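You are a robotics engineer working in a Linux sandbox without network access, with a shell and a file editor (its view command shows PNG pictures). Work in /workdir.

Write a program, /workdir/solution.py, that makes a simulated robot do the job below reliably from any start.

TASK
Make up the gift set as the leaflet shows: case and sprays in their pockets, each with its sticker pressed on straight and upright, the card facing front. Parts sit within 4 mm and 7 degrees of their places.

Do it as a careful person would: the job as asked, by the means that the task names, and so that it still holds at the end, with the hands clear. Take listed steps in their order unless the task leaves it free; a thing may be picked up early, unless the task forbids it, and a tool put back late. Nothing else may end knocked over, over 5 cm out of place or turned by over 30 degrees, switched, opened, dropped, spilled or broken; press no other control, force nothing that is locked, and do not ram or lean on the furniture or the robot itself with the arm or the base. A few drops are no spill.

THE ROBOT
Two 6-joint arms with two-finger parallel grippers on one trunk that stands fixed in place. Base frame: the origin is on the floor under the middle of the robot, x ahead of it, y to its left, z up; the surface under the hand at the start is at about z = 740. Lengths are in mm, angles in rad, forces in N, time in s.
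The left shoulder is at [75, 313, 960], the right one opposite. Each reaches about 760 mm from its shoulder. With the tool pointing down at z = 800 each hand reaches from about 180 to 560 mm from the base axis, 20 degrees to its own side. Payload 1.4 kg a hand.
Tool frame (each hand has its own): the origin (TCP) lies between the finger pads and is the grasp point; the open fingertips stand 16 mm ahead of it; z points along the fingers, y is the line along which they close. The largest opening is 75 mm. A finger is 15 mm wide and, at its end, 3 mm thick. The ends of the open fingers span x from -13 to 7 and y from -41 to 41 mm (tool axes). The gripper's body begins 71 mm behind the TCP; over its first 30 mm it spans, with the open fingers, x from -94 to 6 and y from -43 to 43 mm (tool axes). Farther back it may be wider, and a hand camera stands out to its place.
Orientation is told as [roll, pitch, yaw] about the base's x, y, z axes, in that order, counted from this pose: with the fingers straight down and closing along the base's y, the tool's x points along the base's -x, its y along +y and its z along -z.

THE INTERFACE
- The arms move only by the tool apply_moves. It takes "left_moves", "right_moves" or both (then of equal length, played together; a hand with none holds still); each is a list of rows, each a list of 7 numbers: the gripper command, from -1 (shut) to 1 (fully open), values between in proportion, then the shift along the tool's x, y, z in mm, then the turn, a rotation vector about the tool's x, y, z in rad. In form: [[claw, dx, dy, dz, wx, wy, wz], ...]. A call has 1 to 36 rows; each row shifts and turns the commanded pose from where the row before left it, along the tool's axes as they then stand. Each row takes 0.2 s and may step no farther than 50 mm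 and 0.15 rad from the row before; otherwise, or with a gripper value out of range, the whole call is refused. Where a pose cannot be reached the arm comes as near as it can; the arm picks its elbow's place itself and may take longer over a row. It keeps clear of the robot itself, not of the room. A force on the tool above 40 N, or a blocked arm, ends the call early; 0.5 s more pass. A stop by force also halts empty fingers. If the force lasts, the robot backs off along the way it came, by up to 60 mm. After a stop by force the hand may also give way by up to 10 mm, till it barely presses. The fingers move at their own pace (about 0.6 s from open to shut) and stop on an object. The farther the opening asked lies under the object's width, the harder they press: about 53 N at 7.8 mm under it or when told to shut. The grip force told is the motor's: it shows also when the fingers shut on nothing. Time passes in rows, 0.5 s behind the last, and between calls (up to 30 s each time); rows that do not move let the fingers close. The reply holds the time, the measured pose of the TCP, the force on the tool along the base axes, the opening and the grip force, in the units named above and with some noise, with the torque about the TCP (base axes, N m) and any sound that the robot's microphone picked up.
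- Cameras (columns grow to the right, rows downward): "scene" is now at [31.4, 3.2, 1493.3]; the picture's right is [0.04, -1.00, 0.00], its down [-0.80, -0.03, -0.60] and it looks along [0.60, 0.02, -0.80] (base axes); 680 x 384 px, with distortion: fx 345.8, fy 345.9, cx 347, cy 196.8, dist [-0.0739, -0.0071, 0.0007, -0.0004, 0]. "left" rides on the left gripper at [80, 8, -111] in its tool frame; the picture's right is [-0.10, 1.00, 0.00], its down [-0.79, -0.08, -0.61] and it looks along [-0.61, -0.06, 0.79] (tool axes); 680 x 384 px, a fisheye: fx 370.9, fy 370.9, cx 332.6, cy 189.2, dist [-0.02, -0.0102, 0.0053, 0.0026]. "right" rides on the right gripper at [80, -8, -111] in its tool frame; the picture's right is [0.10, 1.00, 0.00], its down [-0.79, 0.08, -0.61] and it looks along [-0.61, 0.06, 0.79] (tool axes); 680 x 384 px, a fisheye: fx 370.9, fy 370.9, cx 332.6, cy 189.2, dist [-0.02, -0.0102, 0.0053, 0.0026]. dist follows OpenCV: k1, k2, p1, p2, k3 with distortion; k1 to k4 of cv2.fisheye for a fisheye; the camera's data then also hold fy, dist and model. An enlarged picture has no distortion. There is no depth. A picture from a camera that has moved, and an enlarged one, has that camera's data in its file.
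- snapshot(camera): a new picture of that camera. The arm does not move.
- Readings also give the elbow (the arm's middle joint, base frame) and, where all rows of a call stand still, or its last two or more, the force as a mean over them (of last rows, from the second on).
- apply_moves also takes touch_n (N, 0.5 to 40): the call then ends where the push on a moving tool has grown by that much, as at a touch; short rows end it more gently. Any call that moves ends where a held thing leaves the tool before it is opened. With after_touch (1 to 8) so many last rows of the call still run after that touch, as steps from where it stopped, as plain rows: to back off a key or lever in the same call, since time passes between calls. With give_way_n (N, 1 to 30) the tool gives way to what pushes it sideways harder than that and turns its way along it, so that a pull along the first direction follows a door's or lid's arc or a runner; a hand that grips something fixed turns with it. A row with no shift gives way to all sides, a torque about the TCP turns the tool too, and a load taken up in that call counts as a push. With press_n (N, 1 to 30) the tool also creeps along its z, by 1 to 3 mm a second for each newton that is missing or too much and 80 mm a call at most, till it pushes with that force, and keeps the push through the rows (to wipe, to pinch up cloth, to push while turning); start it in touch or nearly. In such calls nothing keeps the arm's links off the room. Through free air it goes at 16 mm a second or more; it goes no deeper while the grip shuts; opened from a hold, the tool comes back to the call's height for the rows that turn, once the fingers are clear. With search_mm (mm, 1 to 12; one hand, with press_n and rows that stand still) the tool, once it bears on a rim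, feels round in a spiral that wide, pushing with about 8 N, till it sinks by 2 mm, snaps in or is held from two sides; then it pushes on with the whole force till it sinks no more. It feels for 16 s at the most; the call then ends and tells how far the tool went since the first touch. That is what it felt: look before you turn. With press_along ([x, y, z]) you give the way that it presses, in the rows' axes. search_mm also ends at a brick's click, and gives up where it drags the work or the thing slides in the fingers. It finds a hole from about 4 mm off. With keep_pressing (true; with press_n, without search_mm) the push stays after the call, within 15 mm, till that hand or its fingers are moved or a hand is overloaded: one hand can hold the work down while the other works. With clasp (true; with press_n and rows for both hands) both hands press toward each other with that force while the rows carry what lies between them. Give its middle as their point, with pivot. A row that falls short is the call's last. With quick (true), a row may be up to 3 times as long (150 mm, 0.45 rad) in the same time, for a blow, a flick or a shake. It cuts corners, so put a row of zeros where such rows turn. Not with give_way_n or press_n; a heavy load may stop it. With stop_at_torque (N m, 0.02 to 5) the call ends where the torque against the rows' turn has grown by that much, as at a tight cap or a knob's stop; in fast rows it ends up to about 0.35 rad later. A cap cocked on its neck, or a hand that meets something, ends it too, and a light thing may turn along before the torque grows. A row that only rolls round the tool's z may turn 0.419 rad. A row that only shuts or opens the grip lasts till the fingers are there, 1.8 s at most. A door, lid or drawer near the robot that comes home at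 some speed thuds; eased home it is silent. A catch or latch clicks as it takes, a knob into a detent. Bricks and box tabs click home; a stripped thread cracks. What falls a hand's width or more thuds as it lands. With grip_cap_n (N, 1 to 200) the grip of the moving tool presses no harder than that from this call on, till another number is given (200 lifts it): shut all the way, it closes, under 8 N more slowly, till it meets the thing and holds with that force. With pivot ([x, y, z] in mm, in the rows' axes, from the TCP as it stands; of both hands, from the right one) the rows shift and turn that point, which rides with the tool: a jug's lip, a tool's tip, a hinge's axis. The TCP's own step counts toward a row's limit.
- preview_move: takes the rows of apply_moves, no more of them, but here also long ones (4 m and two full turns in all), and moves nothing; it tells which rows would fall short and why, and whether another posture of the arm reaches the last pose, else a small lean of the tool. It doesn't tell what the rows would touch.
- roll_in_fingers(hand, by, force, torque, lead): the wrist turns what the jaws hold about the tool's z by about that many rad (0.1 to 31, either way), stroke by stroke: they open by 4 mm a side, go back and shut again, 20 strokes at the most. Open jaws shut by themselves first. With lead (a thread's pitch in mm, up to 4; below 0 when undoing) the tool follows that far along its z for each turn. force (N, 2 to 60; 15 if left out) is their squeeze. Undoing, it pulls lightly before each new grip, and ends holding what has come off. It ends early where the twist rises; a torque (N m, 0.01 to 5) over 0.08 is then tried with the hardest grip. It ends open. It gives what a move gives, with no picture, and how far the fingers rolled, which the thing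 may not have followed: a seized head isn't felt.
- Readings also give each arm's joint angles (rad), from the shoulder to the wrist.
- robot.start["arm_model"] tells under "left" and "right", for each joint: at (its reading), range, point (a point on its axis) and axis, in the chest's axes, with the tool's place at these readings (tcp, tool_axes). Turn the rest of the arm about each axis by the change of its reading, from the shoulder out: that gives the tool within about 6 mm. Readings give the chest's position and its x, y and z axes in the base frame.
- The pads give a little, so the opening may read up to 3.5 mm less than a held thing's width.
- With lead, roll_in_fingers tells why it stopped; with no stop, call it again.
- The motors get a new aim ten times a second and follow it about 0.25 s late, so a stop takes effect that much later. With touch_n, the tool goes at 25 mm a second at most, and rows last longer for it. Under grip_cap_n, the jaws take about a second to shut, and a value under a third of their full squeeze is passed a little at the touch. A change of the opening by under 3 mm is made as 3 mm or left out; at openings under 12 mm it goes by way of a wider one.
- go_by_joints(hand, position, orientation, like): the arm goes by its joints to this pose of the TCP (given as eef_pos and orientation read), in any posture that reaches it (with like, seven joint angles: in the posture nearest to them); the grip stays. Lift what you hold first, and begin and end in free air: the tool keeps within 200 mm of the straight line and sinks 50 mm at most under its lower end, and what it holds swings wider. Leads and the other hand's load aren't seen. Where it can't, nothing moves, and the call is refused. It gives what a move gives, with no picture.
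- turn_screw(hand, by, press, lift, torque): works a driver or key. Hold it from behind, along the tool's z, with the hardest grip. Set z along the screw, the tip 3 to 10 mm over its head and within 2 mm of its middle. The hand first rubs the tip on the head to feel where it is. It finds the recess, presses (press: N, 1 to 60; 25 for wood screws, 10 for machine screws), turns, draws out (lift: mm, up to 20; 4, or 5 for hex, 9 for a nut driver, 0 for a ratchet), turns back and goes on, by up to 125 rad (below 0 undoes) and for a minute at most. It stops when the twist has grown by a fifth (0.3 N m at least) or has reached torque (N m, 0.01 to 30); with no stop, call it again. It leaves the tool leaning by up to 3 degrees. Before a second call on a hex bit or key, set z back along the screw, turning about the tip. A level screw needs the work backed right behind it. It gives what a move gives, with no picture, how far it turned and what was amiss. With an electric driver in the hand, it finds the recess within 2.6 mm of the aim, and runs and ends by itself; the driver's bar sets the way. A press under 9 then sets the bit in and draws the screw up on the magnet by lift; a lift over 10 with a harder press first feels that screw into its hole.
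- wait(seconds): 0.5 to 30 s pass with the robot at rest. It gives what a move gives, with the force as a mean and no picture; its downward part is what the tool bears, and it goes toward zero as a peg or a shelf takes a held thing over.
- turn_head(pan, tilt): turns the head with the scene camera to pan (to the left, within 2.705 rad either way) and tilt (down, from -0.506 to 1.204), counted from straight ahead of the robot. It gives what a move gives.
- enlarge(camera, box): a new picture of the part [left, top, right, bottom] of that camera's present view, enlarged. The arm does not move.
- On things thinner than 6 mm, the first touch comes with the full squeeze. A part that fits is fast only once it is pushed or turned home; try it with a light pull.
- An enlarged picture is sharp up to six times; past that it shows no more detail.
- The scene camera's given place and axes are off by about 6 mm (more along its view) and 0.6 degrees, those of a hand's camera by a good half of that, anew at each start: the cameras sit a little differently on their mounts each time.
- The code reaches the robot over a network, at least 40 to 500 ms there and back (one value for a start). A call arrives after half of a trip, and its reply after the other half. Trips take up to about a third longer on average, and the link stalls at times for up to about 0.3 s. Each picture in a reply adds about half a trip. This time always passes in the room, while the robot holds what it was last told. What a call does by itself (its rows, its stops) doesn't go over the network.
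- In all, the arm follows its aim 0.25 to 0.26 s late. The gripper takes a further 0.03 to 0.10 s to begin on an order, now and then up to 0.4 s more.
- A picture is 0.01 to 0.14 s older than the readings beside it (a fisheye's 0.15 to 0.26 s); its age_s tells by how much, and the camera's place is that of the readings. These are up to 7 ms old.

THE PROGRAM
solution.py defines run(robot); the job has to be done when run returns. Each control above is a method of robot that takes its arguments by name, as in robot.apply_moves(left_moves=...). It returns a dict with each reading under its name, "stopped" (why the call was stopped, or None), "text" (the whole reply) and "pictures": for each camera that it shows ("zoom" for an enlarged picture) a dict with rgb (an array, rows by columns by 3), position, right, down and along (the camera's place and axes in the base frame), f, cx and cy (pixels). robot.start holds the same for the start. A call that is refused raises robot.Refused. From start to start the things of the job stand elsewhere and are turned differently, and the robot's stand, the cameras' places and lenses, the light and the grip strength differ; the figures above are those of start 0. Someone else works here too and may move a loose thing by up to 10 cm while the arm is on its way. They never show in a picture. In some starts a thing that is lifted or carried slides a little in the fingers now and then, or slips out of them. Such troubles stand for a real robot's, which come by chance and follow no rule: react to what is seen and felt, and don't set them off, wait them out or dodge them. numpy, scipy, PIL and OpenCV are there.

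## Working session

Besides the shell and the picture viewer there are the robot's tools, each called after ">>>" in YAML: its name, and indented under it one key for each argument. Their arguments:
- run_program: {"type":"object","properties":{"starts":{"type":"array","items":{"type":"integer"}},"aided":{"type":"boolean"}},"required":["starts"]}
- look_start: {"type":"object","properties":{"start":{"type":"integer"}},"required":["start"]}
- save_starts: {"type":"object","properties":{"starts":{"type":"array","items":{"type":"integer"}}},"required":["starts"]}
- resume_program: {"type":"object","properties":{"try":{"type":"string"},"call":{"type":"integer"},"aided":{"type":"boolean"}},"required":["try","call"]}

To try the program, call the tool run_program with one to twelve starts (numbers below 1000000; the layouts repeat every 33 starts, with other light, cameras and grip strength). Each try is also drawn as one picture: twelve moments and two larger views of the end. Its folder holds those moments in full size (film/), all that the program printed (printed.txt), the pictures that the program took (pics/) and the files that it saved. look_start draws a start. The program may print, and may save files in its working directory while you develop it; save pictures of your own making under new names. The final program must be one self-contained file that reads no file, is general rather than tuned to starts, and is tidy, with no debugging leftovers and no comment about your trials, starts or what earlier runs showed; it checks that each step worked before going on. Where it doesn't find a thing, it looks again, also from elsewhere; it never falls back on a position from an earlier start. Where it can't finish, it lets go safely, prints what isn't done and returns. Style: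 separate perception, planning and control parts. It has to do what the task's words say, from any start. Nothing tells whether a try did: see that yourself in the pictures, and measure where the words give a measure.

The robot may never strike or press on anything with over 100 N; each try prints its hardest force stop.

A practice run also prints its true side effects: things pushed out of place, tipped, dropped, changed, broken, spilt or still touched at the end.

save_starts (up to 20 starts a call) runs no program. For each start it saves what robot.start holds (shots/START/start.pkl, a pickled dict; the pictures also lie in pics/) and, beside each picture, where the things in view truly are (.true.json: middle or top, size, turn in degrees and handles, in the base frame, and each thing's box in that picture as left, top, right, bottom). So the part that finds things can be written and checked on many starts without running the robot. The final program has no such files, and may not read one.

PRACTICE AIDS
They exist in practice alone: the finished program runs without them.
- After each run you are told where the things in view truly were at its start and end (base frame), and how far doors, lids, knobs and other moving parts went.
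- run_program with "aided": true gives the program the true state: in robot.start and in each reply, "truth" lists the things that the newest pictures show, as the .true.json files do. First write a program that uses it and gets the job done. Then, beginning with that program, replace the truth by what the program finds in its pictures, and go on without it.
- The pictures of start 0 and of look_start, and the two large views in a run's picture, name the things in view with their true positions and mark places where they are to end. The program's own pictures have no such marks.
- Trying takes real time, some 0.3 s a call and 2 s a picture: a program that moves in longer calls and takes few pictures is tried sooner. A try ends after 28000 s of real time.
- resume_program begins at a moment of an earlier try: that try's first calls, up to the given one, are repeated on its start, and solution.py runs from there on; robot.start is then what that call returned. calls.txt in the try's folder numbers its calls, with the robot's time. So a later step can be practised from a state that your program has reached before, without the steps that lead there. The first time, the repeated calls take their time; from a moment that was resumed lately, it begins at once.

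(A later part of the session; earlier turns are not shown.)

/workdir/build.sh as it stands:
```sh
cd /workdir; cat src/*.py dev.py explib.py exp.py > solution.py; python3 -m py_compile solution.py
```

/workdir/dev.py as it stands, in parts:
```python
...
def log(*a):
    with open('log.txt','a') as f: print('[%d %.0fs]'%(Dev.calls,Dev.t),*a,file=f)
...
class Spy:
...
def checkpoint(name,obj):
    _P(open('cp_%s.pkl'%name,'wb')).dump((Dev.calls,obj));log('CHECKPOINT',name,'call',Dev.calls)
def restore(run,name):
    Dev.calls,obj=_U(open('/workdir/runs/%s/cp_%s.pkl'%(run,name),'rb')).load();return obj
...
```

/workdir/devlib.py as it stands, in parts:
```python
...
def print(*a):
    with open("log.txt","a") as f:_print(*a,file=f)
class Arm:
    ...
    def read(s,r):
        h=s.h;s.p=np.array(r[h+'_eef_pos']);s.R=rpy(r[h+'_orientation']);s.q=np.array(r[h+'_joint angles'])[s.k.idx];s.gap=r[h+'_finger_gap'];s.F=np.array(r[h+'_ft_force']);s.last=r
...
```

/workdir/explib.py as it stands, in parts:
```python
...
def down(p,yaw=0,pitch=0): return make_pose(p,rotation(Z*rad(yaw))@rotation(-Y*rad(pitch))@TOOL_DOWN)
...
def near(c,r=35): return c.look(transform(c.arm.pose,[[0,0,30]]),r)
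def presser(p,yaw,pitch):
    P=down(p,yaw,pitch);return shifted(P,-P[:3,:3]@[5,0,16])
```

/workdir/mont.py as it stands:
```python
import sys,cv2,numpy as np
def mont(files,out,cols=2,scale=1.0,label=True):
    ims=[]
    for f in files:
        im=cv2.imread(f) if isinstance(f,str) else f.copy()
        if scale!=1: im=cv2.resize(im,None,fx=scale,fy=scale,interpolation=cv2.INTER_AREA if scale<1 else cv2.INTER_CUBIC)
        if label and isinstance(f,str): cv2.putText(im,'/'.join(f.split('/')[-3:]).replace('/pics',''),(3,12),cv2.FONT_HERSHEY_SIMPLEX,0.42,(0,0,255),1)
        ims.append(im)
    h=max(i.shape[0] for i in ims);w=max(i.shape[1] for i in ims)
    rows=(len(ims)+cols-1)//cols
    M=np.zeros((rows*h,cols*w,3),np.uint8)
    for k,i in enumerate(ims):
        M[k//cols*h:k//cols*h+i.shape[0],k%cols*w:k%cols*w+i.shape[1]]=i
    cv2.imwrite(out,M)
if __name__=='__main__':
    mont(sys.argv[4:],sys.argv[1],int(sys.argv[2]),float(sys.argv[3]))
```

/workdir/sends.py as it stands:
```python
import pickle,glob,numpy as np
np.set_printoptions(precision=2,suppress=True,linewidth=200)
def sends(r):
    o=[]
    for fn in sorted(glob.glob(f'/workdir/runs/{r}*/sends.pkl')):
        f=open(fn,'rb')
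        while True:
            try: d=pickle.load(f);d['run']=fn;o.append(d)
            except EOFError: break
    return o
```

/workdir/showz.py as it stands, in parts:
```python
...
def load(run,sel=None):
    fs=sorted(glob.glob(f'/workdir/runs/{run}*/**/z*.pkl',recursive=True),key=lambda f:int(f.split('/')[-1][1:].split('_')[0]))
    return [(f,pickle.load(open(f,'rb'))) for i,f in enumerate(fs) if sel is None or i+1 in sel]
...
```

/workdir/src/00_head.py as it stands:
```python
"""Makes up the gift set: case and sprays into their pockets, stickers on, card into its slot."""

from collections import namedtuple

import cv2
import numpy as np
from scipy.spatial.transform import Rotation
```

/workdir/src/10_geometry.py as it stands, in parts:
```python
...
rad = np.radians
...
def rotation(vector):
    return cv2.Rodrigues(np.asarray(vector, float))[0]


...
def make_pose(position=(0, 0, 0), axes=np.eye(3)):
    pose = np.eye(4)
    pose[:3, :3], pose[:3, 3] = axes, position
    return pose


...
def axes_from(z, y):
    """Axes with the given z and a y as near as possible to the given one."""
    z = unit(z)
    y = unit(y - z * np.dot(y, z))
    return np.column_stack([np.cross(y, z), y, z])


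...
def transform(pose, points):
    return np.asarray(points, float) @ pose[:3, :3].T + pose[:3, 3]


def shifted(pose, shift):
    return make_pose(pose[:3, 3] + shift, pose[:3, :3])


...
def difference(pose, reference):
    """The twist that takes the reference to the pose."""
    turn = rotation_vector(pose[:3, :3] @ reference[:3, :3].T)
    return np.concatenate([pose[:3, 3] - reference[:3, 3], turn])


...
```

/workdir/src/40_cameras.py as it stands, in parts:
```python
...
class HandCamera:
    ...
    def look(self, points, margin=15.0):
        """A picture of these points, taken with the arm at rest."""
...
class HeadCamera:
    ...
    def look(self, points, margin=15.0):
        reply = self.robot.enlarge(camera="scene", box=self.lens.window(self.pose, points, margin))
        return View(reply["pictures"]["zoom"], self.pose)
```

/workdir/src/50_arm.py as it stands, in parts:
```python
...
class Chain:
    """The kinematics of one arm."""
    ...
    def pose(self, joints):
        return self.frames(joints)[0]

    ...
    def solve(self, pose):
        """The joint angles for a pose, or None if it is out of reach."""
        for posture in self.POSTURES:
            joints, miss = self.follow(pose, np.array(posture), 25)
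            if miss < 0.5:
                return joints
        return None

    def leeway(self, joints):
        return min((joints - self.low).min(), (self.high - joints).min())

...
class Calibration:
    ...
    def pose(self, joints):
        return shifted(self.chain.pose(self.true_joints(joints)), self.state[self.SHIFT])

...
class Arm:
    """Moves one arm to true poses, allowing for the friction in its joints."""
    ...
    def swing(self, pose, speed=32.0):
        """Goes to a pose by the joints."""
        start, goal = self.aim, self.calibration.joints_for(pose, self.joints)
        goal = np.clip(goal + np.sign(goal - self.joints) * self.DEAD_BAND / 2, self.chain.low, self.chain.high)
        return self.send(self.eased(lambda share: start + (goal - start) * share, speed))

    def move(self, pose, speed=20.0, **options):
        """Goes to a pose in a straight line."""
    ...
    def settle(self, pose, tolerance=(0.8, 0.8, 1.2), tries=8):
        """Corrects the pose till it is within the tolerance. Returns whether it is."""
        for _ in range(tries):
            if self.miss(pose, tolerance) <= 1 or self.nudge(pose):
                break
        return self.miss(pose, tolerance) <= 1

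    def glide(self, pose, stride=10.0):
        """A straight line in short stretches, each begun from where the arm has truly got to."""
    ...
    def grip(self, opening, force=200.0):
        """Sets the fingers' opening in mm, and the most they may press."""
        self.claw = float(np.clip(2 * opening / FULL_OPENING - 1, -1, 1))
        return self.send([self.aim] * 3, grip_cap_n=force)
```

```bash
cd /workdir; cat > off.py <<'E'
import glob,pickle,sys,time
for f in sorted(glob.glob('/workdir/src/*.py')): exec(open(f).read())
exec(open('/workdir/explib.py').read())
np.set_printoptions(precision=2,suppress=True,linewidth=200)
from mont import mont
def start(n): return pickle.load(open(f'/workdir/shots/{n}/start.pkl','rb'))
def chain(side,n=0): s=start(n);return Chain(s['arm_model'][side],np.array(s['chest position']))
E
python3 - <<'E'
exec(open('/workdir/off.py').read())
print([np.round(start(n)['chest position'],1).tolist() for n in range(0,20,3)])
m=start(0)['arm_model']['left'];print(np.array(m['range']));print(np.array(m['point']),np.array(m['axis']),m['at'],m['tcp'])
Chain.LEAST_ELBOW=0.15
Chain.POSTURES=Chain.POSTURES+[[.3,1.2,.6,0,2.8,1.5],[.3,1.2,.6,0,2.8,-1.5],[-.3,1.2,.6,0,.3,1.5],[-.3,1.2,.6,0,.3,-1.5]]
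C=chain('left')
for s in (0,):
  for lean in (-90,-75,-60,-45,-30,0,30,45,60,75,90):
    for flip in (1,-1):
      for tilt in range(0,30,2):
        z=np.array([0,-np.sin(rad(lean)),-np.cos(rad(lean))]);A=rotation(-Y*rad(tilt))@axes_from(z,X*flip)
        j=C.solve(make_pose([630,290+s+np.sign(lean)*65,862],A))
        if j is not None: print(s,lean,flip,tilt,j);break
E
```

```text
[[-0.0, 0.1, 959.9], [0.1, 0.0, 959.9], [-0.1, -0.0, 960.0], [-0.1, -0.1, 960.0], [-0.0, -0.1, 959.9], [0.0, 0.1, 960.0], [-0.1, -0.0, 960.2]]
[[-2.58  3.02]
 [-1.54  2.06]
 [ 0.    0.  ]
 [ 0.03  3.05]
 [-1.54  1.54]
 [ 0.03  3.11]
 [-2.06  2.06]]
[[ 60.  300.  -40.9]
 [ 75.2 313.    0. ]
 [ 75.2 313.    0. ]
 [ 89.1 324.8 263.4]
 [280.6 488.1 280.2]
 [311.4 514.4 206.7]
 [281.6 489.2 170.9]] [[ 0.    0.   -1.  ]
 [-0.65  0.76  0.  ]
 [ 0.    0.    0.  ]
 [-0.65  0.76  0.  ]
 [-0.65  0.76  0.  ]
 [ 0.76  0.65  0.01]
 [-0.01 -0.01  1.  ]] [-0.70616, 0.06912, 0.0, 1.67534, 1.38387, 1.57656, -0.7018] [238.4, 490.7, 39.6]
0 -45 -1 26 [0.31 1.24 0.48 1.3  2.45 2.01]
0 -30 1 28 [ 0.37  1.41  0.24  1.23  2.23 -1.16]
0 -30 -1 18 [0.23 1.31 0.24 1.41 2.15 1.83]
0 0 1 14 [ 0.1   1.19  0.47  1.24  1.6  -1.47]
0 0 -1 14 [-0.06  1.17  0.52  1.21  1.56  1.51]
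0 30 1 18 [-0.19  1.17  0.53  1.24  1.   -1.79]
0 30 -1 26 [-0.33  1.32  0.41  1.16  0.93  1.2 ]
0 45 1 24 [-0.27  1.21  0.53  1.27  0.71 -1.95]
```

```bash
cd /workdir; python3 - <<'E'
exec(open('/workdir/off.py').read())
Chain.LEAST_ELBOW=0.45
C=chain('left')
def mint(p,lean,flip):
    for tilt in range(0,36,2):
        z=np.array([0,-np.sin(rad(lean)),-np.cos(rad(lean))]);A=rotation(-Y*rad(tilt))@axes_from(z,X*flip)
        j=C.solve(make_pose(p,A))
        if j is not None and C.leeway(j)>0.04: return tilt
    return -1
for s in (-50,0,50):
  for off in (70,30):
    for flip in (1,-1):
      print(s,off,flip,[(lean,mint([628,290+s+off,868],lean,flip),mint([563,5+s+off,895],lean,flip),mint([563,5+s+off,870],lean,flip)) for lean in (10,20,30,40,50,60)])
E
python3 - <<'E'
import cv2
from mont import mont
mont(['/workdir/runs/014_start9/film/'+f for f in sorted(__import__('os').listdir('/workdir/runs/014_start9/film'))[5:6]]+['/workdir/runs/011_start9/v020.png'],'/workdir/pics/a.png',2,1.0)
E
```

```text
-50 70 1 [(10, 14, 20, 18), (20, 14, 14, 12), (30, 16, 10, 8), (40, 18, 4, 2), (50, 22, 0, 0), (60, -1, 0, 0)]
-50 70 -1 [(10, 16, 10, 8), (20, 18, 4, 4), (30, 22, 0, 0), (40, 28, 0, 0), (50, -1, 0, 0), (60, -1, 0, 0)]
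-50 30 1 [(10, 14, 26, 24), (20, 14, 20, 18), (30, 14, 14, 12), (40, 16, 8, 6), (50, 18, 2, 0), (60, 24, 0, 0)]
-50 30 -1 [(10, 14, 30, 30), (20, 16, 8, 6), (30, 18, 4, 2), (40, 22, 0, 0), (50, 30, 6, 6), (60, -1, 22, 22)]
0 70 1 [(10, 16, 14, 12), (20, 16, 10, 8), (30, 18, 6, 4), (40, 22, 2, 0), (50, -1, 0, 0), (60, -1, 0, 0)]
0 70 -1 [(10, 20, 6, 4), (20, 22, 2, 0), (30, 28, 0, 0), (40, -1, 0, 0), (50, -1, 0, 0), (60, -1, 0, 0)]
0 30 1 [(10, 14, 18, 16), (20, 16, 14, 12), (30, 16, 8, 6), (40, 20, 4, 2), (50, 24, 0, 0), (60, -1, 0, 0)]
0 30 -1 [(10, 16, 8, 6), (20, 20, 4, 2), (30, 24, 0, 0), (40, 30, 0, 0), (50, -1, 0, 0), (60, -1, 0, 0)]
50 70 1 [(10, 18, 10, 8), (20, 20, 6, 4), (30, 22, 2, 0), (40, -1, 0, 0), (50, -1, 0, 0), (60, -1, 0, 0)]
50 70 -1 [(10, 24, 2, 0), (20, 28, 0, 0), (30, -1, 0, 0), (40, -1, 0, 0), (50, -1, 0, 0), (60, -1, 0, 0)]
50 30 1 [(10, 16, 12, 10), (20, 18, 8, 6), (30, 20, 4, 2), (40, 24, 2, 0), (50, -1, 0, 0), (60, -1, 0, 0)]
50 30 -1 [(10, 20, 4, 2), (20, 24, 2, 0), (30, 30, 0, 0), (40, -1, 0, 0), (50, -1, 0, 0), (60, -1, 0, 0)]
```

View /workdir/pics/a.png

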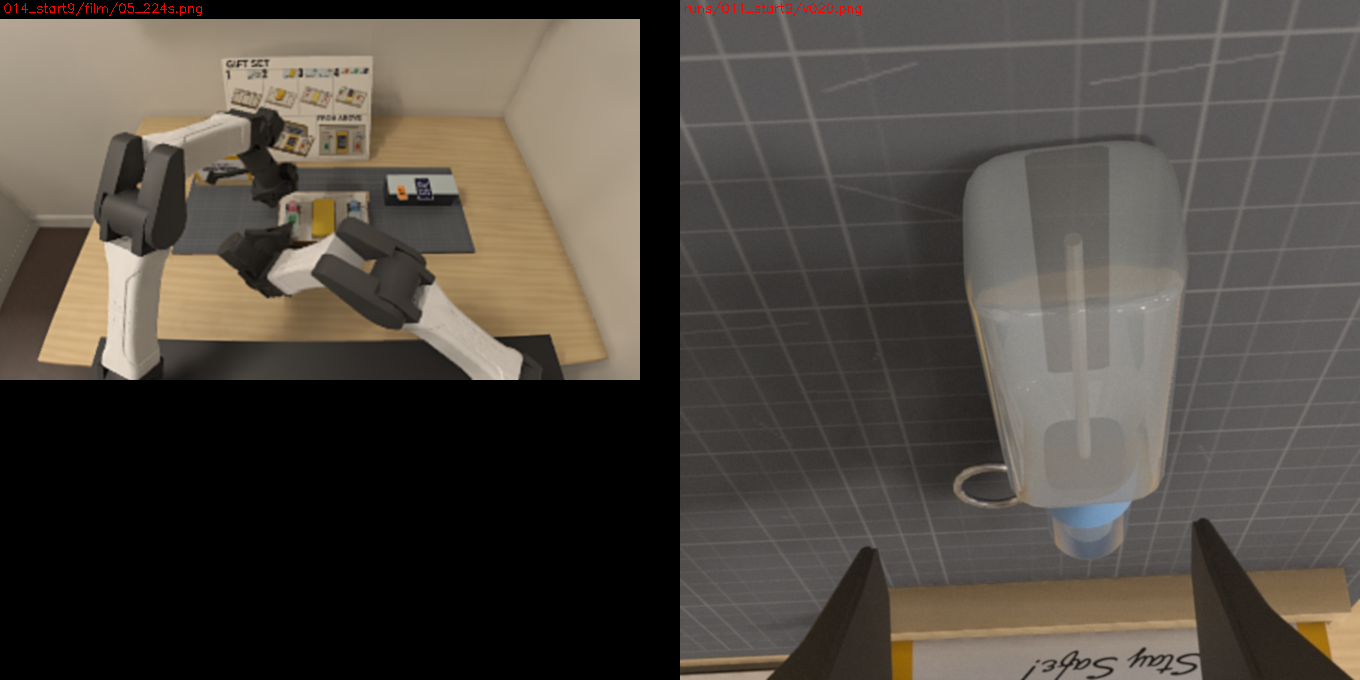

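```bash
cd /workdir
cat >> explib.py <<'E'
def cardpose(p,lean,tilt,flip=1):
    z=np.array([0,-np.sin(rad(lean)),-np.cos(rad(lean))]);P=make_pose(p,rotation(-Y*rad(tilt))@axes_from(z,X*flip));return shifted(P,-P[:3,2]*16)
def tr(robot,n): t=[v for k,v in robot.truth.items() if n in k][0];return t['centre'],t['yaw'],t['tilt']
E
cat > exp.py <<'E'
def run(robot):
    robot=Spy(robot);L,R,CL,CR,H,done=restore('014_start9','pinned')
    P=lambda x,z: presser([x,85,794+z],-90,20)
    for x in (486,480,470,460,452,447):
        L.move(P(x,8));L.move(P(x,5),4);L.move(P(x,-16),5);log(x,transform(L.pose,[5,0,16]),L.force);CR.look([[467,87,794]],30);log(tr(robot,'green'),tr(robot,'pink'),tr(robot,'gift box'))
        L.move(P(x,8),6)
    L.move(P(470,60));L.grip(24);H.look([[467,87,794]],40)
    R.swing(down([380,-60,880],30,50))
    L.swing(cardpose([540,300,950],40,24));L.move(cardpose([610,345,915],40,24));L.settle(cardpose([617,338,895],40,24),(2,2,2))
    checkpoint('overcard',(L,R,CL,CR,H,done))
    def obs(): near(CL,60);H.look([[628,290,830]],90);log(tr(robot,'card'),transform(L.pose,[0,0,16]),L.force,L.gap)
    obs()
    G=cardpose([630,330,862],40,24);L.glide(G,8);L.settle(G,(1.5,1.5,1.5));obs()
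    L.grip(0,10);L.grip(0,10);obs()
    for d in (8,16,30):
        L.move(shifted(G,[-d*.3,0,d]),4);obs()
    L.grip(0);obs()
    checkpoint('card',(L,R,CL,CR,H,done))
E
sh build.sh
```

```text
(no output)
```

>>> resume_program:
  try: "014_start9"
  call: 260
  aided: true

```text
start 9: the program ran to its end; ended at 752 s after 132 calls; force stops 0; side effects: none; picture: runs/015_start9/film.png
truly, at the start (base frame, mm): yellow mask case middle [490.0, 192.0, 759.0], turned -88.0 degrees; pink pocket spray middle [499.0, 347.0, 765.0], turned -95.0 degrees; blue pocket spray middle [496.0, 269.0, 765.0], turned -86.0 degrees; navy sticker middle [556.0, -260.0, 814.0], turned -90.0 degrees; green sticker middle [543.0, -320.0, 814.0], turned -90.0 degrees; orange sticker middle [543.0, -200.0, 814.0], turned -90.0 degrees; yellow greeting card middle [628.0, 290.0, 811.0], turned -90.0 degrees; pen pot middle [-15.0, 630.0, 799.0], turned 180.0 degrees; sticker peel block middle [572.0, -260.0, 781.0], turned -90.0 degrees
truly, at the end (base frame, mm): yellow mask case middle [489.0, 4.0, 774.0], turned -90.0 degrees; pink pocket spray middle [487.0, 80.0, 777.0], turned -90.0 degrees; blue pocket spray middle [490.0, -86.0, 777.0], turned -90.0 degrees; navy sticker middle [556.0, -260.0, 814.0], turned -90.0 degrees; green sticker middle [466.0, 84.0, 794.0], turned -90.0 degrees; orange sticker middle [543.0, -200.0, 814.0], turned -90.0 degrees; yellow greeting card middle [627.0, 290.0, 811.0], turned -90.0 degrees; gift box middle [500.0, 5.0, 760.0], turned -90.0 degrees; gift set board middle [545.0, 5.0, 753.0], turned -90.0 degrees; sticker peel block middle [572.0, -260.0, 781.0], turned -90.0 degrees; gift set leaflet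 middle [817.0, 76.0, 873.0], turned -89.0 degrees
```

```bash
cd /workdir; cat runs/015_start9/log.txt | grep -v "view " ; python3 showf.py 015 5 0.5 v1,3,6,7,8,9,10,11,12,13,14,16,18,19,21
```

```text
[263 264s] 486 [485.9   84.69 794.35] [ 0.2 -0.1 10.1]
[264 264s] ([466.0, 84.0, 794.0], -90.0, 0) ([488.0, 79.0, 777.0], -90.0, 0) ([500.0, 5.0, 760.0], -90.0, 0)
[274 325s] 480 [475.04  85.83 794.61] [-3.2  2.   7.7]
[276 325s] ([467.0, 85.0, 794.0], -90.0, 0) ([489.0, 80.0, 777.0], -90.0, 0) ([501.0, 5.0, 760.0], -90.0, 0)
[286 383s] 470 [470.55  84.63 794.74] [-7.2  3.2  7.7]
[288 383s] ([465.0, 85.0, 794.0], -90.0, 0) ([487.0, 80.0, 777.0], -90.0, 0) ([500.0, 5.0, 760.0], -90.0, 0)
[292 389s] 460 [459.1   83.35 794.51] [-1.1  0.3  8.1]
[293 389s] ([465.0, 85.0, 794.0], -90.0, 0) ([487.0, 80.0, 777.0], -90.0, 0) ([500.0, 5.0, 760.0], -90.0, 0)
[303 444s] 452 [459.62  78.86 795.39] [-4.1  1.4  6.7]
[304 444s] ([466.0, 84.0, 794.0], -90.0, 0) ([488.0, 79.0, 777.0], -90.0, 0) ([500.0, 5.0, 760.0], -90.0, 0)
[308 449s] 447 [451.98  82.91 794.97] [-0.4  1.1  9. ]
[309 449s] ([466.0, 84.0, 794.0], -90.0, 0) ([487.0, 80.0, 777.0], -90.0, 0) ([500.0, 5.0, 760.0], -90.0, 0)
[329 524s] CHECKPOINT overcard call 329
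[332 524s] ([627.0, 290.0, 811.0], -90.0, 4) [601.78 334.07 851.64] [0.5 0.3 1.1] 24.0
[353 589s] ([628.0, 290.0, 811.0], -90.0, 3) [604.7  325.91 817.67] [-2.8 -1.4  0.4] 24.0
[358 593s] ([627.0, 290.0, 811.0], -90.0, 4) [602.82 325.77 814.86] [-5.9 -1.5  0.7] 0.8
[368 646s] ([627.0, 290.0, 811.0], -90.0, 4) [603.52 324.64 824.25] [ 1.  -0.4 -1. ] 0.8
[372 647s] ([627.0, 290.0, 811.0], -90.0, 4) [600.78 324.01 827.45] [ 8.7  4.7 -2.6] 0.8
[388 748s] ([627.0, 290.0, 811.0], -90.0, 4) [602.   322.83 857.1 ] [12.7  3.4  0.5] 0.8
[392 751s] ([627.0, 290.0, 811.0], -90.0, 4) [602.03 322.83 857.24] [ 6.4  2.9 -0.2] 0.8
[392 751s] CHECKPOINT card call 392
```

View /workdir/pics/a.png

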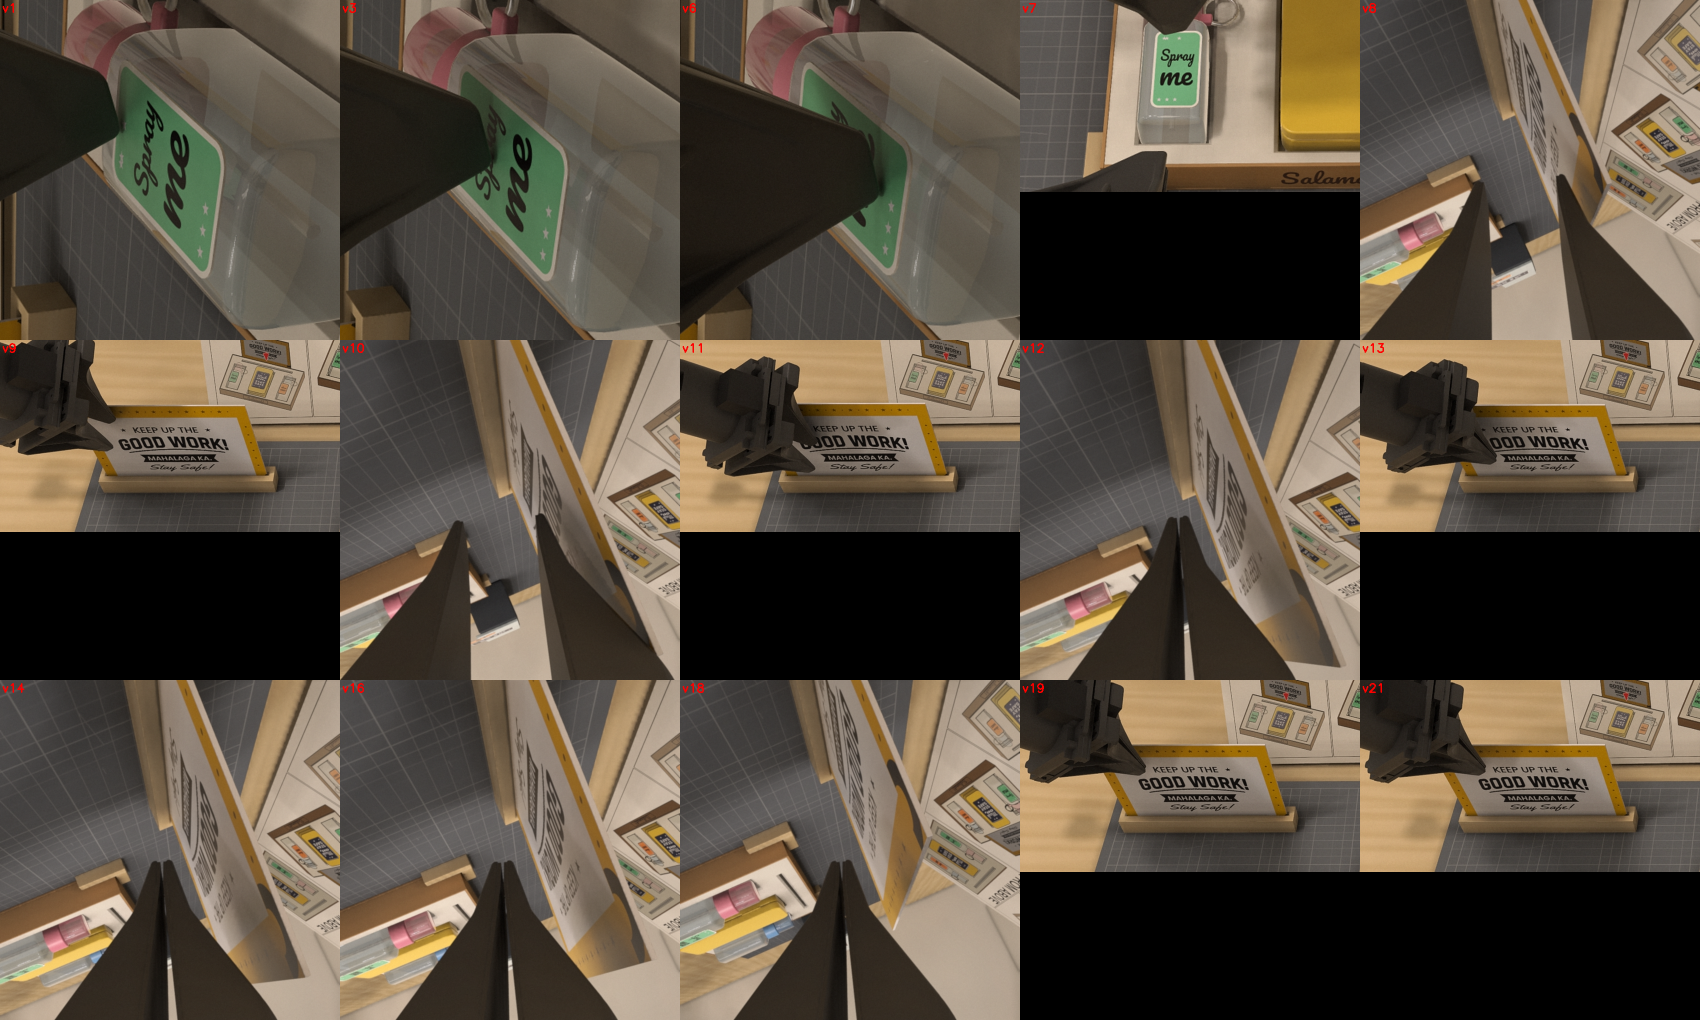

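```bash
cd /workdir; python3 - <<'E'
from sends import *
S=sends('015')
for d in S:
    if d['side']=='left': print(d['call'],d['by'],len(d['aims']),'lead',((d['aims'][-1]-d['j'])*1000).round(0),'j',d['j'],d['F'])
E
grep -c . runs/015_start9/log.txt; grep TEXT runs/015_start9/log.txt | head
```

```text
261 move 1 lead [ -7.  21. -11.  11.  -6.  -9.] j [ 0.42  0.84  1.24  0.89  1.21 -1.07] [-9.9  3.6 -0.1]
262 move 1 lead [-6. 15.  3.  2. -6. -7.] j [ 0.42  0.86  1.24  0.89  1.21 -1.08] [ 0.7 -1.4  1.3]
263 move 6 lead [ -6.  39.  28. -46.  -2.  -7.] j [ 0.42  0.86  1.26  0.87  1.21 -1.07] [ 0.2 -0.1 10.1]
271 move 249 lead [ -2.  -5. -16.  16.  14. -15.] j [ 0.41  0.84  1.29  0.84  1.2  -1.08] [ 1.7 -1.1  2.3]
272 move 1 lead [  7. -17. -24.  53.  17.  -2.] j [ 0.42  0.84  1.3   0.84  1.21 -1.07] [-2.6  1.  -0.3]
273 move 1 lead [  4. -25. -28.  38.  15.  -1.] j [ 0.43  0.84  1.3   0.88  1.21 -1.07] [-2.1  1.7 -1.6]
274 move 9 lead [ -4.  28.   8. -39.   3.  -8.] j [ 0.43  0.84  1.3   0.88  1.21 -1.06] [-3.2  2.   7.7]
283 move 233 lead [ -9. -13. -33.  33.   1. -25.] j [ 0.43  0.84  1.3   0.81  1.21 -1.06] [ 3.  -1.2  2.7]
284 move 1 lead [ -1. -20. -48.  89.   1. -22.] j [ 0.44  0.79  1.38  0.79  1.23 -1.06] [ 7.4 -2.9 -1.1]
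285 move 1 lead [ -3. -23. -63.  81. -17. -23.] j [ 0.44  0.79  1.38  0.82  1.22 -1.06] [-2.8  2.1 -1.9]
286 move 10 lead [ -5.  32. -30.  17. -15. -26.] j [ 0.43  0.8   1.38  0.81  1.21 -1.06] [-7.2  3.2  7.7]
289 move 4 lead [ -8.  -1. -67.  74.  -5. -32.] j [ 0.43  0.8   1.37  0.83  1.21 -1.06] [-4.8  1.6 -0.9]
290 move 1 lead [  1. -23. -49.  75.  -4. -20.] j [ 0.44  0.77  1.41  0.8   1.22 -1.06] [ 7.5 -1.1  0.2]
291 move 1 lead [ -3. -29. -54.  65.  -4. -23.] j [ 0.45  0.76  1.43  0.8   1.22 -1.05] [-0.6  1.6 -1.5]
292 move 5 lead [-10.  24. -33.  12.  -3. -32.] j [ 0.44  0.76  1.44  0.79  1.21 -1.05] [-1.1  0.3  8.1]
300 move 225 lead [-13. -32. -61.  71.  -4. -34.] j [ 0.44  0.75  1.45  0.76  1.22 -1.05] [ 0.6 -0.9 -0.5]
301 move 1 lead [ -3. -41. -66.  89.  -3. -21.] j [ 0.45  0.73  1.49  0.76  1.22 -1.05] [3.3 0.  0. ]
302 move 1 lead [ -7. -41. -69.  88.  -2. -23.] j [ 0.46  0.73  1.49  0.75  1.22 -1.04] [ 2.3  0.1 -0.5]
303 move 6 lead [-16.  15. -46.  57.  -1. -33.] j [ 0.45  0.73  1.49  0.72  1.22 -1.04] [-4.1  1.4  6.7]
305 move 3 lead [-21. -18. -68. 121.  -2. -36.] j [ 0.45  0.73  1.49  0.73  1.22 -1.04] [-1.9  0.1  0.7]
306 move 1 lead [-19. -42. -49. 105.  -2. -29.] j [ 0.45  0.73  1.49  0.73  1.22 -1.04] [ 3.3 -3.1 -1.4]
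307 move 1 lead [-17. -47. -55.  92.  -1. -28.] j [ 0.45  0.72  1.51  0.74  1.22 -1.04] [ 3.2 -2.1 -1.9]
308 move 5 lead [-12.   6. -35.  34.  -2. -37.] j [ 0.46  0.72  1.52  0.73  1.22 -1.03] [-0.4  1.1  9. ]
310 move 2 lead [-11. -28. -53.  85.  -3. -41.] j [ 0.46  0.72  1.52  0.73  1.22 -1.03] [ 3.3 -0.4  2.1]
311 move 4 lead [ -17.    4. -103.  108.  -13.  -41.] j [ 0.43  0.73  1.29  0.97  1.21 -1.05] [-6.   1.5  0.2]
312 grip 3 lead [ -17.    4. -102.  106.  -12.  -36.] j [ 0.43  0.73  1.29  0.97  1.21 -1.06] [-4.8  1.8 -1.1]
315 swing 10 lead [ -13.   17. -146.  129.  -29.  -40.] j [-0.21  0.5   1.48  0.91  0.78 -1.76] [7.5 3.  1.3]
321 move 212 lead [ -20.   88. -252.  176.  -34.  -32.] j [-0.27  0.92  0.91  1.16  0.75 -1.87] [-5.1 -3.7 -0.1]
322 nudge 4 lead [  -8.   67. -200.  144.  -23.  -13.] j [-0.27  0.96  0.94  1.1   0.74 -1.87] [-1.4 -0.4  1.6]
323 nudge 1 lead [  -8.   59. -199.  141.  -10.   -7.] j [-0.26  0.97  0.94  1.09  0.75 -1.86] [-8.6 -2.6 -0.4]
324 nudge 1 lead [  -6.   65. -205.  155.   -4.  -15.] j [-0.26  0.97  0.95  1.08  0.75 -1.84] [5.6 2.1 1.7]
325 nudge 1 lead [  -7.   59. -203.  153.   -3.  -23.] j [-0.25  0.97  0.95  1.08  0.75 -1.85] [4.3 2.3 1.5]
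326 nudge 1 lead [  -8.   60. -204.  153.   -1.  -28.] j [-0.25  0.97  0.95  1.07  0.75 -1.84] [-3.2 -0.7  0.9]
327 nudge 1 lead [ -11.   57. -197.  145.  -10.  -23.] j [-0.25  0.98  0.94  1.08  0.76 -1.85] [-4.7 -1.3  0.3]
328 nudge 1 lead [ -11.   56. -195.  146.  -20.  -15.] j [-0.25  0.98  0.94  1.08  0.75 -1.85] [-0.1  1.  -0.1]
329 nudge 1 lead [ -12.   51. -185.  135.  -23.  -10.] j [-0.25  0.98  0.94  1.08  0.75 -1.85] [0.5 0.3 1.1]
339 move 242 lead [  -4.   57. -204.  134.  -22.   -5.] j [-0.25  0.98  1.05  1.01  0.75 -1.84] [-2.5 -0.3  0.2]
340 move 1 lead [   1.   59. -210.  132.  -20.   -1.] j [-0.25  1.    1.02  1.01  0.75 -1.84] [-1.2  0.5 -0.3]
341 move 1 lead [  -0.   66. -227.  141.   -8.   -3.] j [-0.24  1.01  0.99  1.01  0.75 -1.83] [-11.8  -4.4  -0.3]
342 move 1 lead [   1.   76. -240.  147.   -6.    1.] j [-0.23  1.02  0.96  1.01  0.76 -1.82] [-7.3 -1.2  0.4]
343 nudge 1 lead [   1.   65. -203.  128.   -6.    5.] j [-0.23  1.03  0.96  1.01  0.76 -1.82] [5.2 1.9 1.1]
344 nudge 1 lead [   1.   68. -211.  134.   -5.   -4.] j [-0.23  1.03  0.96  1.    0.76 -1.81] [-0.3  1.   1.4]
345 nudge 1 lead [   0.   64. -212.  138.   -6.  -13.] j [-0.23  1.03  0.97  1.    0.76 -1.82] [1.6 1.2 1.8]
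346 nudge 1 lead [  -1.   65. -213.  136.  -16.  -17.] j [-0.23  1.03  0.97  1.    0.76 -1.82] [-3.4 -0.6  0.5]
347 nudge 1 lead [  -5.   65. -212.  135.  -15.   -9.] j [-0.23  1.03  0.97  1.    0.76 -1.83] [-3.4 -1.3  0.3]
348 nudge 1 lead [  -7.   66. -213.  136.  -18.   -4.] j [-0.24  1.03  0.97  1.    0.76 -1.82] [1.2 0.1 1.3]
349 nudge 1 lead [  -9.   64. -211.  133.  -18.   -1.] j [-0.24  1.03  0.97  1.    0.76 -1.82] [-5.1 -2.9  0.3]
350 nudge 1 lead [  -7.   65. -213.  135.  -18.    1.] j [-0.24  1.03  0.97  1.    0.76 -1.82] [-2.8 -1.4  0.4]
354 grip 3 lead [  -6.   64. -221.  138.  -17.   -4.] j [-0.24  1.03  0.98  1.    0.76 -1.82] [-5.1 -2.2  1. ]
355 grip 3 lead [  -6.   63. -219.  137.  -17.   -4.] j [-0.24  1.03  0.98  1.    0.76 -1.82] [-5.9 -1.5  0.7]
365 move 227 lead [   0.   50. -228.  139.   -9.   -7.] j [-0.24  1.03  0.95  1.03  0.75 -1.82] [ 1.  -0.4 -1. ]
369 move 1 lead [   3.   38. -224.  133.    2.   -8.] j [-0.24  1.02  0.94  1.06  0.75 -1.83] [ 8.7  4.7 -2.6]
385 move 446 lead [  -2.   44. -198.  116.   18.    1.] j [-0.24  0.98  0.91  1.11  0.74 -1.83] [12.7  3.4  0.5]
389 grip 3 lead [  -2.   45. -200.  118.   18.    1.] j [-0.24  0.98  0.91  1.11  0.74 -1.83] [ 6.4  2.9 -0.2]
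42
```

```bash
cd /workdir; python3 - <<'E'
exec(open('/workdir/off.py').read())
from sends import sends
C=chain('left',9)
for d in sends('014')+sends('015')[:34]:
    if d['side']=='left':
        P=lambda j:C.pose(j)
        e=difference(P(d['aims'][-1]),P(d['j']))
        print(d['call'],d['by'],len(d['aims']),'first',difference(P(d['aims'][0]),P(d['a0']))[:3].round(1),'cmd',difference(P(d['aims'][-1]),P(d['a0']))[:3].round(1),'moved',difference(P(d['j']),P(d['j0']))[:3].round(1),'lead',e[:3].round(1),(e[3:]*1000).round(0))
E
grep -n "cmd\|command" runs/015_start9/printed.txt | head -3
```

```text
214 move 3 first [  0.3 -11.8  -4.9] cmd [ -0.3 -43.1 -15.6] moved [ -0.2 -44.1 -15.7] lead [ 0.4 -1.4 -4.5] [ 0. -1.  6.]
217 move 1 first [ -3.2  -1.8 -17.3] cmd [ -3.2  -1.8 -17.3] moved [  2.7  -4.  -13.8] lead [-4.5  0.9 -8.4] [ 3. 12.  2.]
218 nudge 1 first [-1.6  4.4 -5. ] cmd [-1.6  4.4 -5. ] moved [-4.1  4.  -8.7] lead [-2.   1.3 -4.6] [7. 2. 4.]
219 nudge 1 first [2.3 0.5 4.3] cmd [2.3 0.5 4.3] moved [0.5 1.2 0.2] lead [-0.1  0.5 -0.6] [7. 2. 4.]
220 nudge 1 first [2.2 0.3 4.1] cmd [2.2 0.3 4.1] moved [0.3 0.2 2.9] lead [1.8 0.7 0.7] [ 4. -2.  4.]
221 nudge 1 first [ 1.7 -1.7  1.1] cmd [ 1.7 -1.7  1.1] moved [ 1.3 -0.1  0.7] lead [ 2.2 -0.9  1.1] [-5. -2.  2.]
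225 move 1 first [-1.9  1.  -5.9] cmd [-1.9  1.  -5.9] moved [ 2.4 -0.7 -1.4] lead [-1.1  1.1 -3.9] [ 1. 11.  3.]
226 move 1 first [-1.8  1.  -5.5] cmd [-1.8  1.  -5.5] moved [-0.9  0.3 -2.8] lead [-1.9  1.8 -6.7] [ 6. 13.  3.]
227 move 1 first [-0.5  0.6 -5.3] cmd [-0.5  0.6 -5.3] moved [-0.7  0.2 -1.3] lead [ -1.7   2.3 -10.7] [ 6. 15.  3.]
230 run 1 first [-0.1  0.  -2.5] cmd [-0.1  0.  -2.5] moved [ 0.8 -0.  -0.6] lead [ -1.8   2.2 -12.8] [ 6. 15.  3.]
233 run 1 first [-0.1  0.  -2.5] cmd [-0.1  0.  -2.5] moved [ 0.7  0.  -0.7] lead [ -1.8   2.1 -15. ] [ 6. 15.  3.]
236 run 1 first [-0.1  0.  -2.5] cmd [-0.1  0.  -2.5] moved [ 0.7 -0.1 -0.6] lead [ -1.9   2.3 -17.4] [ 6. 15.  3.]
257 move 2 first [ 9.7 -3.3 27.5] cmd [10.5 -2.7 32.5] moved [3.2 0.7 2.3] lead [ 6.4 -0.4 12.2] [ -9. -30.   3.]
261 move 1 first [ 2.4  0.2 -9.5] cmd [ 2.4  0.2 -9.5] moved [10.  -3.3  8.3] lead [-0.7  2.8 -7. ] [ 3. 19. -3.]
262 move 1 first [-3.3  3.5 -9.3] cmd [-3.3  3.5 -9.3] moved [-1.9  2.9 -8.7] lead [-2.1  3.4 -7.6] [ 3. 18. -1.]
263 move 6 first [-0.5  0.1 -2.6] cmd [ -1.9   0.7 -20.8] moved [-1.3  0.2 -4.5] lead [ -2.7   3.8 -23.9] [ 6. 18. -1.]
271 move 249 first [ 8.1 -1.9 22.1] cmd [ 9.  -1.4 31.4] moved [2.5 0.4 1.6] lead [3.8 2.1 5.9] [ 11. -16. -10.]
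272 move 1 first [-10.5  -2.    7. ] cmd [-10.5  -2.    7. ] moved [-4.2 -0.7  0.2] lead [-2.5  0.7 12.8] [20.  2. -6.]
273 move 1 first [-4.2 -1.9  5.3] cmd [-4.2 -1.9  5.3] moved [-9.9 -0.7  0.6] lead [ 3.2 -0.5 17.5] [  7. -20.  -2.]
274 move 9 first [ -3.7   2.  -16.3] cmd [  1.7   3.2 -33.8] moved [ 1.1  1.6 -2. ] lead [  3.8   1.1 -14.3] [ 1. -7. -3.]
283 move 233 first [14.3 -6.3 20.1] cmd [19.6 -6.8 29.5] moved [16.2 -8.   1.2] lead [ 7.1  2.3 14. ] [ -4. -22. -14.]
284 move 1 first [-24.7   4.4   6.3] cmd [-24.7   4.4   6.3] moved [-15.8   5.    0.5] lead [-1.8  1.7 19.8] [  9.  10. -20.]
285 move 1 first [-0.3 -4.5  5.7] cmd [-0.3 -4.5  5.7] moved [-5.6  0.2  0.1] lead [ 3.6 -3.  25.5] [-18.  -6. -21.]
286 move 10 first [ -1.9   2.6 -16.7] cmd [ -1.8   4.7 -34.2] moved [-0.   2.2 -2. ] lead [ 1.8 -0.5 -6.7] [ -6.  15. -21.]
289 move 4 first [ 1.2  1.2 17.2] cmd [ 1.2  1.7 24.5] moved [-3.1  0.3  1.4] lead [ 6.1  0.9 16.3] [ -3.  -4. -23.]
290 move 1 first [-7.  -2.9  5.7] cmd [-7.  -2.9  5.7] moved [-2.1 -0.6  0.6] lead [ 1.2 -1.4 21.4] [ -3.  -3. -20.]
291 move 1 first [-3.  -3.   3.8] cmd [-3.  -3.   3.8] moved [-8.4 -2.6  0. ] lead [ 6.7 -1.8 25.2] [-12. -23. -19.]
292 move 5 first [ -0.1   2.5 -13.4] cmd [  3.4   5.3 -29.5] moved [ 2.7  1.7 -1.7] lead [ 7.3  1.8 -2.6] [ -2.  -7. -20.]
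300 move 225 first [ 6.9 -3.2 24.2] cmd [ 7.6 -1.4 32.9] moved [ 4.5 -1.2  1.6] lead [10.4  1.6 28.6] [-12. -32. -19.]
301 move 1 first [-15.   -1.6   4.3] cmd [-15.   -1.6   4.3] moved [-10.6   1.6   0.1] lead [ 6.1 -1.6 32.8] [-10. -23. -17.]
302 move 1 first [ 2.4 -3.3  3. ] cmd [ 2.4 -3.3  3. ] moved [ 0.2 -4.6  2.2] lead [ 8.3 -0.4 33.7] [-12. -28. -15.]
303 move 6 first [  1.9   1.4 -14.8] cmd [  1.5   6.3 -33.6] moved [ 5.3 -0.4 -3.9] lead [4.5 6.3 4. ] [ 10.  11. -15.]
305 move 3 first [ 1.1  0.4 13.7] cmd [-3.6  4.8 19.7] moved [-1.2  1.4  1. ] lead [ 2.1  9.7 22.7] [ 13.  18. -13.]
306 move 1 first [-0.3 -0.4  6.2] cmd [-0.3 -0.4  6.2] moved [-0.1  0.3  0.7] lead [ 1.9  9.  28.2] [ 4.  3. -7.]
307 move 1 first [-0.8 -0.1  4.2] cmd [-0.8 -0.1  4.2] moved [-5.7  3.2  0.1] lead [ 6.8  5.7 32.3] [ -5. -20.  -9.]
308 move 5 first [  2.8  -4.1 -12.6] cmd [ -1.6  -5.4 -29. ] moved [-1.4 -2.8 -2.2] lead [6.6 3.1 5.5] [  0.  -9. -23.]
310 move 2 first [ 0.6 -0.6 15.4] cmd [-1.7  0.3 19.8] moved [0.2 0.1 1.6] lead [ 4.7  3.3 23.7] [ -1. -11. -28.]
311 move 4 first [5.9 0.1 2.8] cmd [18.9  4.5 49.5] moved [17.   3.8 49.4] lead [ 6.7  4.  23.9] [ -8.  -2. -23.]
312 grip 3 first [0. 0. 0.] cmd [0. 0. 0.] moved [0.  0.1 0.1] lead [ 6.7  3.9 23.8] [ -8.  -2. -19.]
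315 swing 10 first [ 8.  14.1  4.6] cmd [ 62.  220.1  83.5] moved [ 59.7 220.3  73.9] lead [ 9.   3.7 33.4] [-14. -33. -21.]
321 move 212 first [ -6.   -1.2 -33.4] cmd [ 68.6  48.7 -43. ] moved [ 68.8  44.4 -34.9] lead [ 8.8  8.1 25.3] [-26. -20.  -7.]
322 nudge 4 first [ 0.9 -1.6 -5.4] cmd [  3.4  -8.1 -26. ] moved [  4.   -3.3 -21.4] lead [ 8.2  3.3 20.7] [-21.  -4.  -4.]
323 nudge 1 first [ 0.4 -2.4 -6.5] cmd [ 0.4 -2.4 -6.5] moved [-0.5 -4.2 -9. ] lead [ 9.1  5.1 23.2] [-7. -7.  1.]
324 nudge 1 first [-0.4 -0.4 -2.4] cmd [-0.4 -0.4 -2.4] moved [1.4 0.  0.3] lead [ 7.3  4.7 20.5] [-4.  4. -5.]
325 nudge 1 first [ 0.9  0.1 -0.2] cmd [ 0.9  0.1 -0.2] moved [-0.1 -0.7 -2.9] lead [ 8.3  5.5 23.2] [ 2. -8. -9.]
326 nudge 1 first [-0.   0.5 -0.7] cmd [-0.   0.5 -0.7] moved [ 0.  -0.2 -0.5] lead [ 8.3  6.2 23. ] [  4. -10. -11.]
```

```bash
cd /workdir; cat > exp.py <<'E'
def run(robot):
    robot=Spy(robot);L=Arm(robot,'left')
    L.grip(0);L.swing(down([400,250,850]))
    r=robot.go_by_joints(hand='left',position=[420,250,800],orientation=[0,0,0]);z=[800.]
    def go(dz,n,tag=''):
        r=robot.apply_moves(left_moves=[[-1,0,0,-dz/n,0,0,0]]*n);z[0]+=dz
        log(tag,'cmd',z[0],'meas',np.array(r['left_eef_pos']),'lead %.1f'%(z[0]-r['left_eef_pos'][2]),r['left_ft_force'])
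    def wait():
        r=robot.wait(seconds=2);log('  wait',r['left_eef_pos'],r['left_ft_force'])
    def free(): go(830-z[0],4,'up');go(-30,3,'down')
    free();free()
    for depth in (10,20,20,30):
        go(764-depth-z[0],8,'press');wait();go(0,1,'zero');free()
    go(744-z[0],8,'press');go(30,1,'jump');free()
    go(744-z[0],8,'press');go(22,2,'ease');go(4,1,'s');go(4,1,'s');go(4,1,'s');free()
    for k in range(3): go(1,36,'tiny')
    free()
    go(744-z[0],8,'press');go(22,1,'jump')
    for k in range(3): go(1,36,'tiny')
    free()
    log(robot.preview_move(left_moves=[[-1,0,0,0,0,0,0]])['text'])
E
sh build.sh
```

```text
(no output)
```

>>> run_program:
  starts: [1]

```text
start 1: the program ran to its end; ended at 112 s after 51 calls; force stops 0; side effects: none; picture: runs/016_start1/film.png
truly, at the start (base frame, mm): yellow mask case middle [490.0, 142.0, 759.0], turned -88.0 degrees; pink pocket spray middle [480.0, 334.0, 765.0], turned 9.0 degrees; blue pocket spray middle [496.0, 219.0, 765.0], turned -86.0 degrees; navy sticker middle [556.0, -310.0, 814.0], turned -90.0 degrees; green sticker middle [543.0, -370.0, 814.0], turned -90.0 degrees; orange sticker middle [543.0, -250.0, 814.0], turned -90.0 degrees; yellow greeting card middle [628.0, 240.0, 811.0], turned -90.0 degrees; gift box middle [500.0, -45.0, 760.0], turned -90.0 degrees; sticker peel block middle [572.0, -310.0, 781.0], turned -90.0 degrees; gift set board middle [545.0, -45.0, 753.0], turned -90.0 degrees
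truly, at the end (base frame, mm): yellow mask case middle [490.0, 142.0, 759.0], turned -88.0 degrees; pink pocket spray middle [480.0, 334.0, 765.0], turned 9.0 degrees; blue pocket spray middle [496.0, 219.0, 765.0], turned -86.0 degrees; navy sticker middle [556.0, -310.0, 814.0], turned -90.0 degrees; green sticker middle [543.0, -370.0, 814.0], turned -90.0 degrees; orange sticker middle [543.0, -250.0, 814.0], turned -90.0 degrees; yellow greeting card middle [630.0, 240.0, 811.0], turned -90.0 degrees; gift box middle [500.0, -45.0, 760.0], turned -90.0 degrees; gift set board middle [545.0, -45.0, 753.0], turned -90.0 degrees; sticker peel block middle [572.0, -310.0, 781.0], turned -90.0 degrees
```

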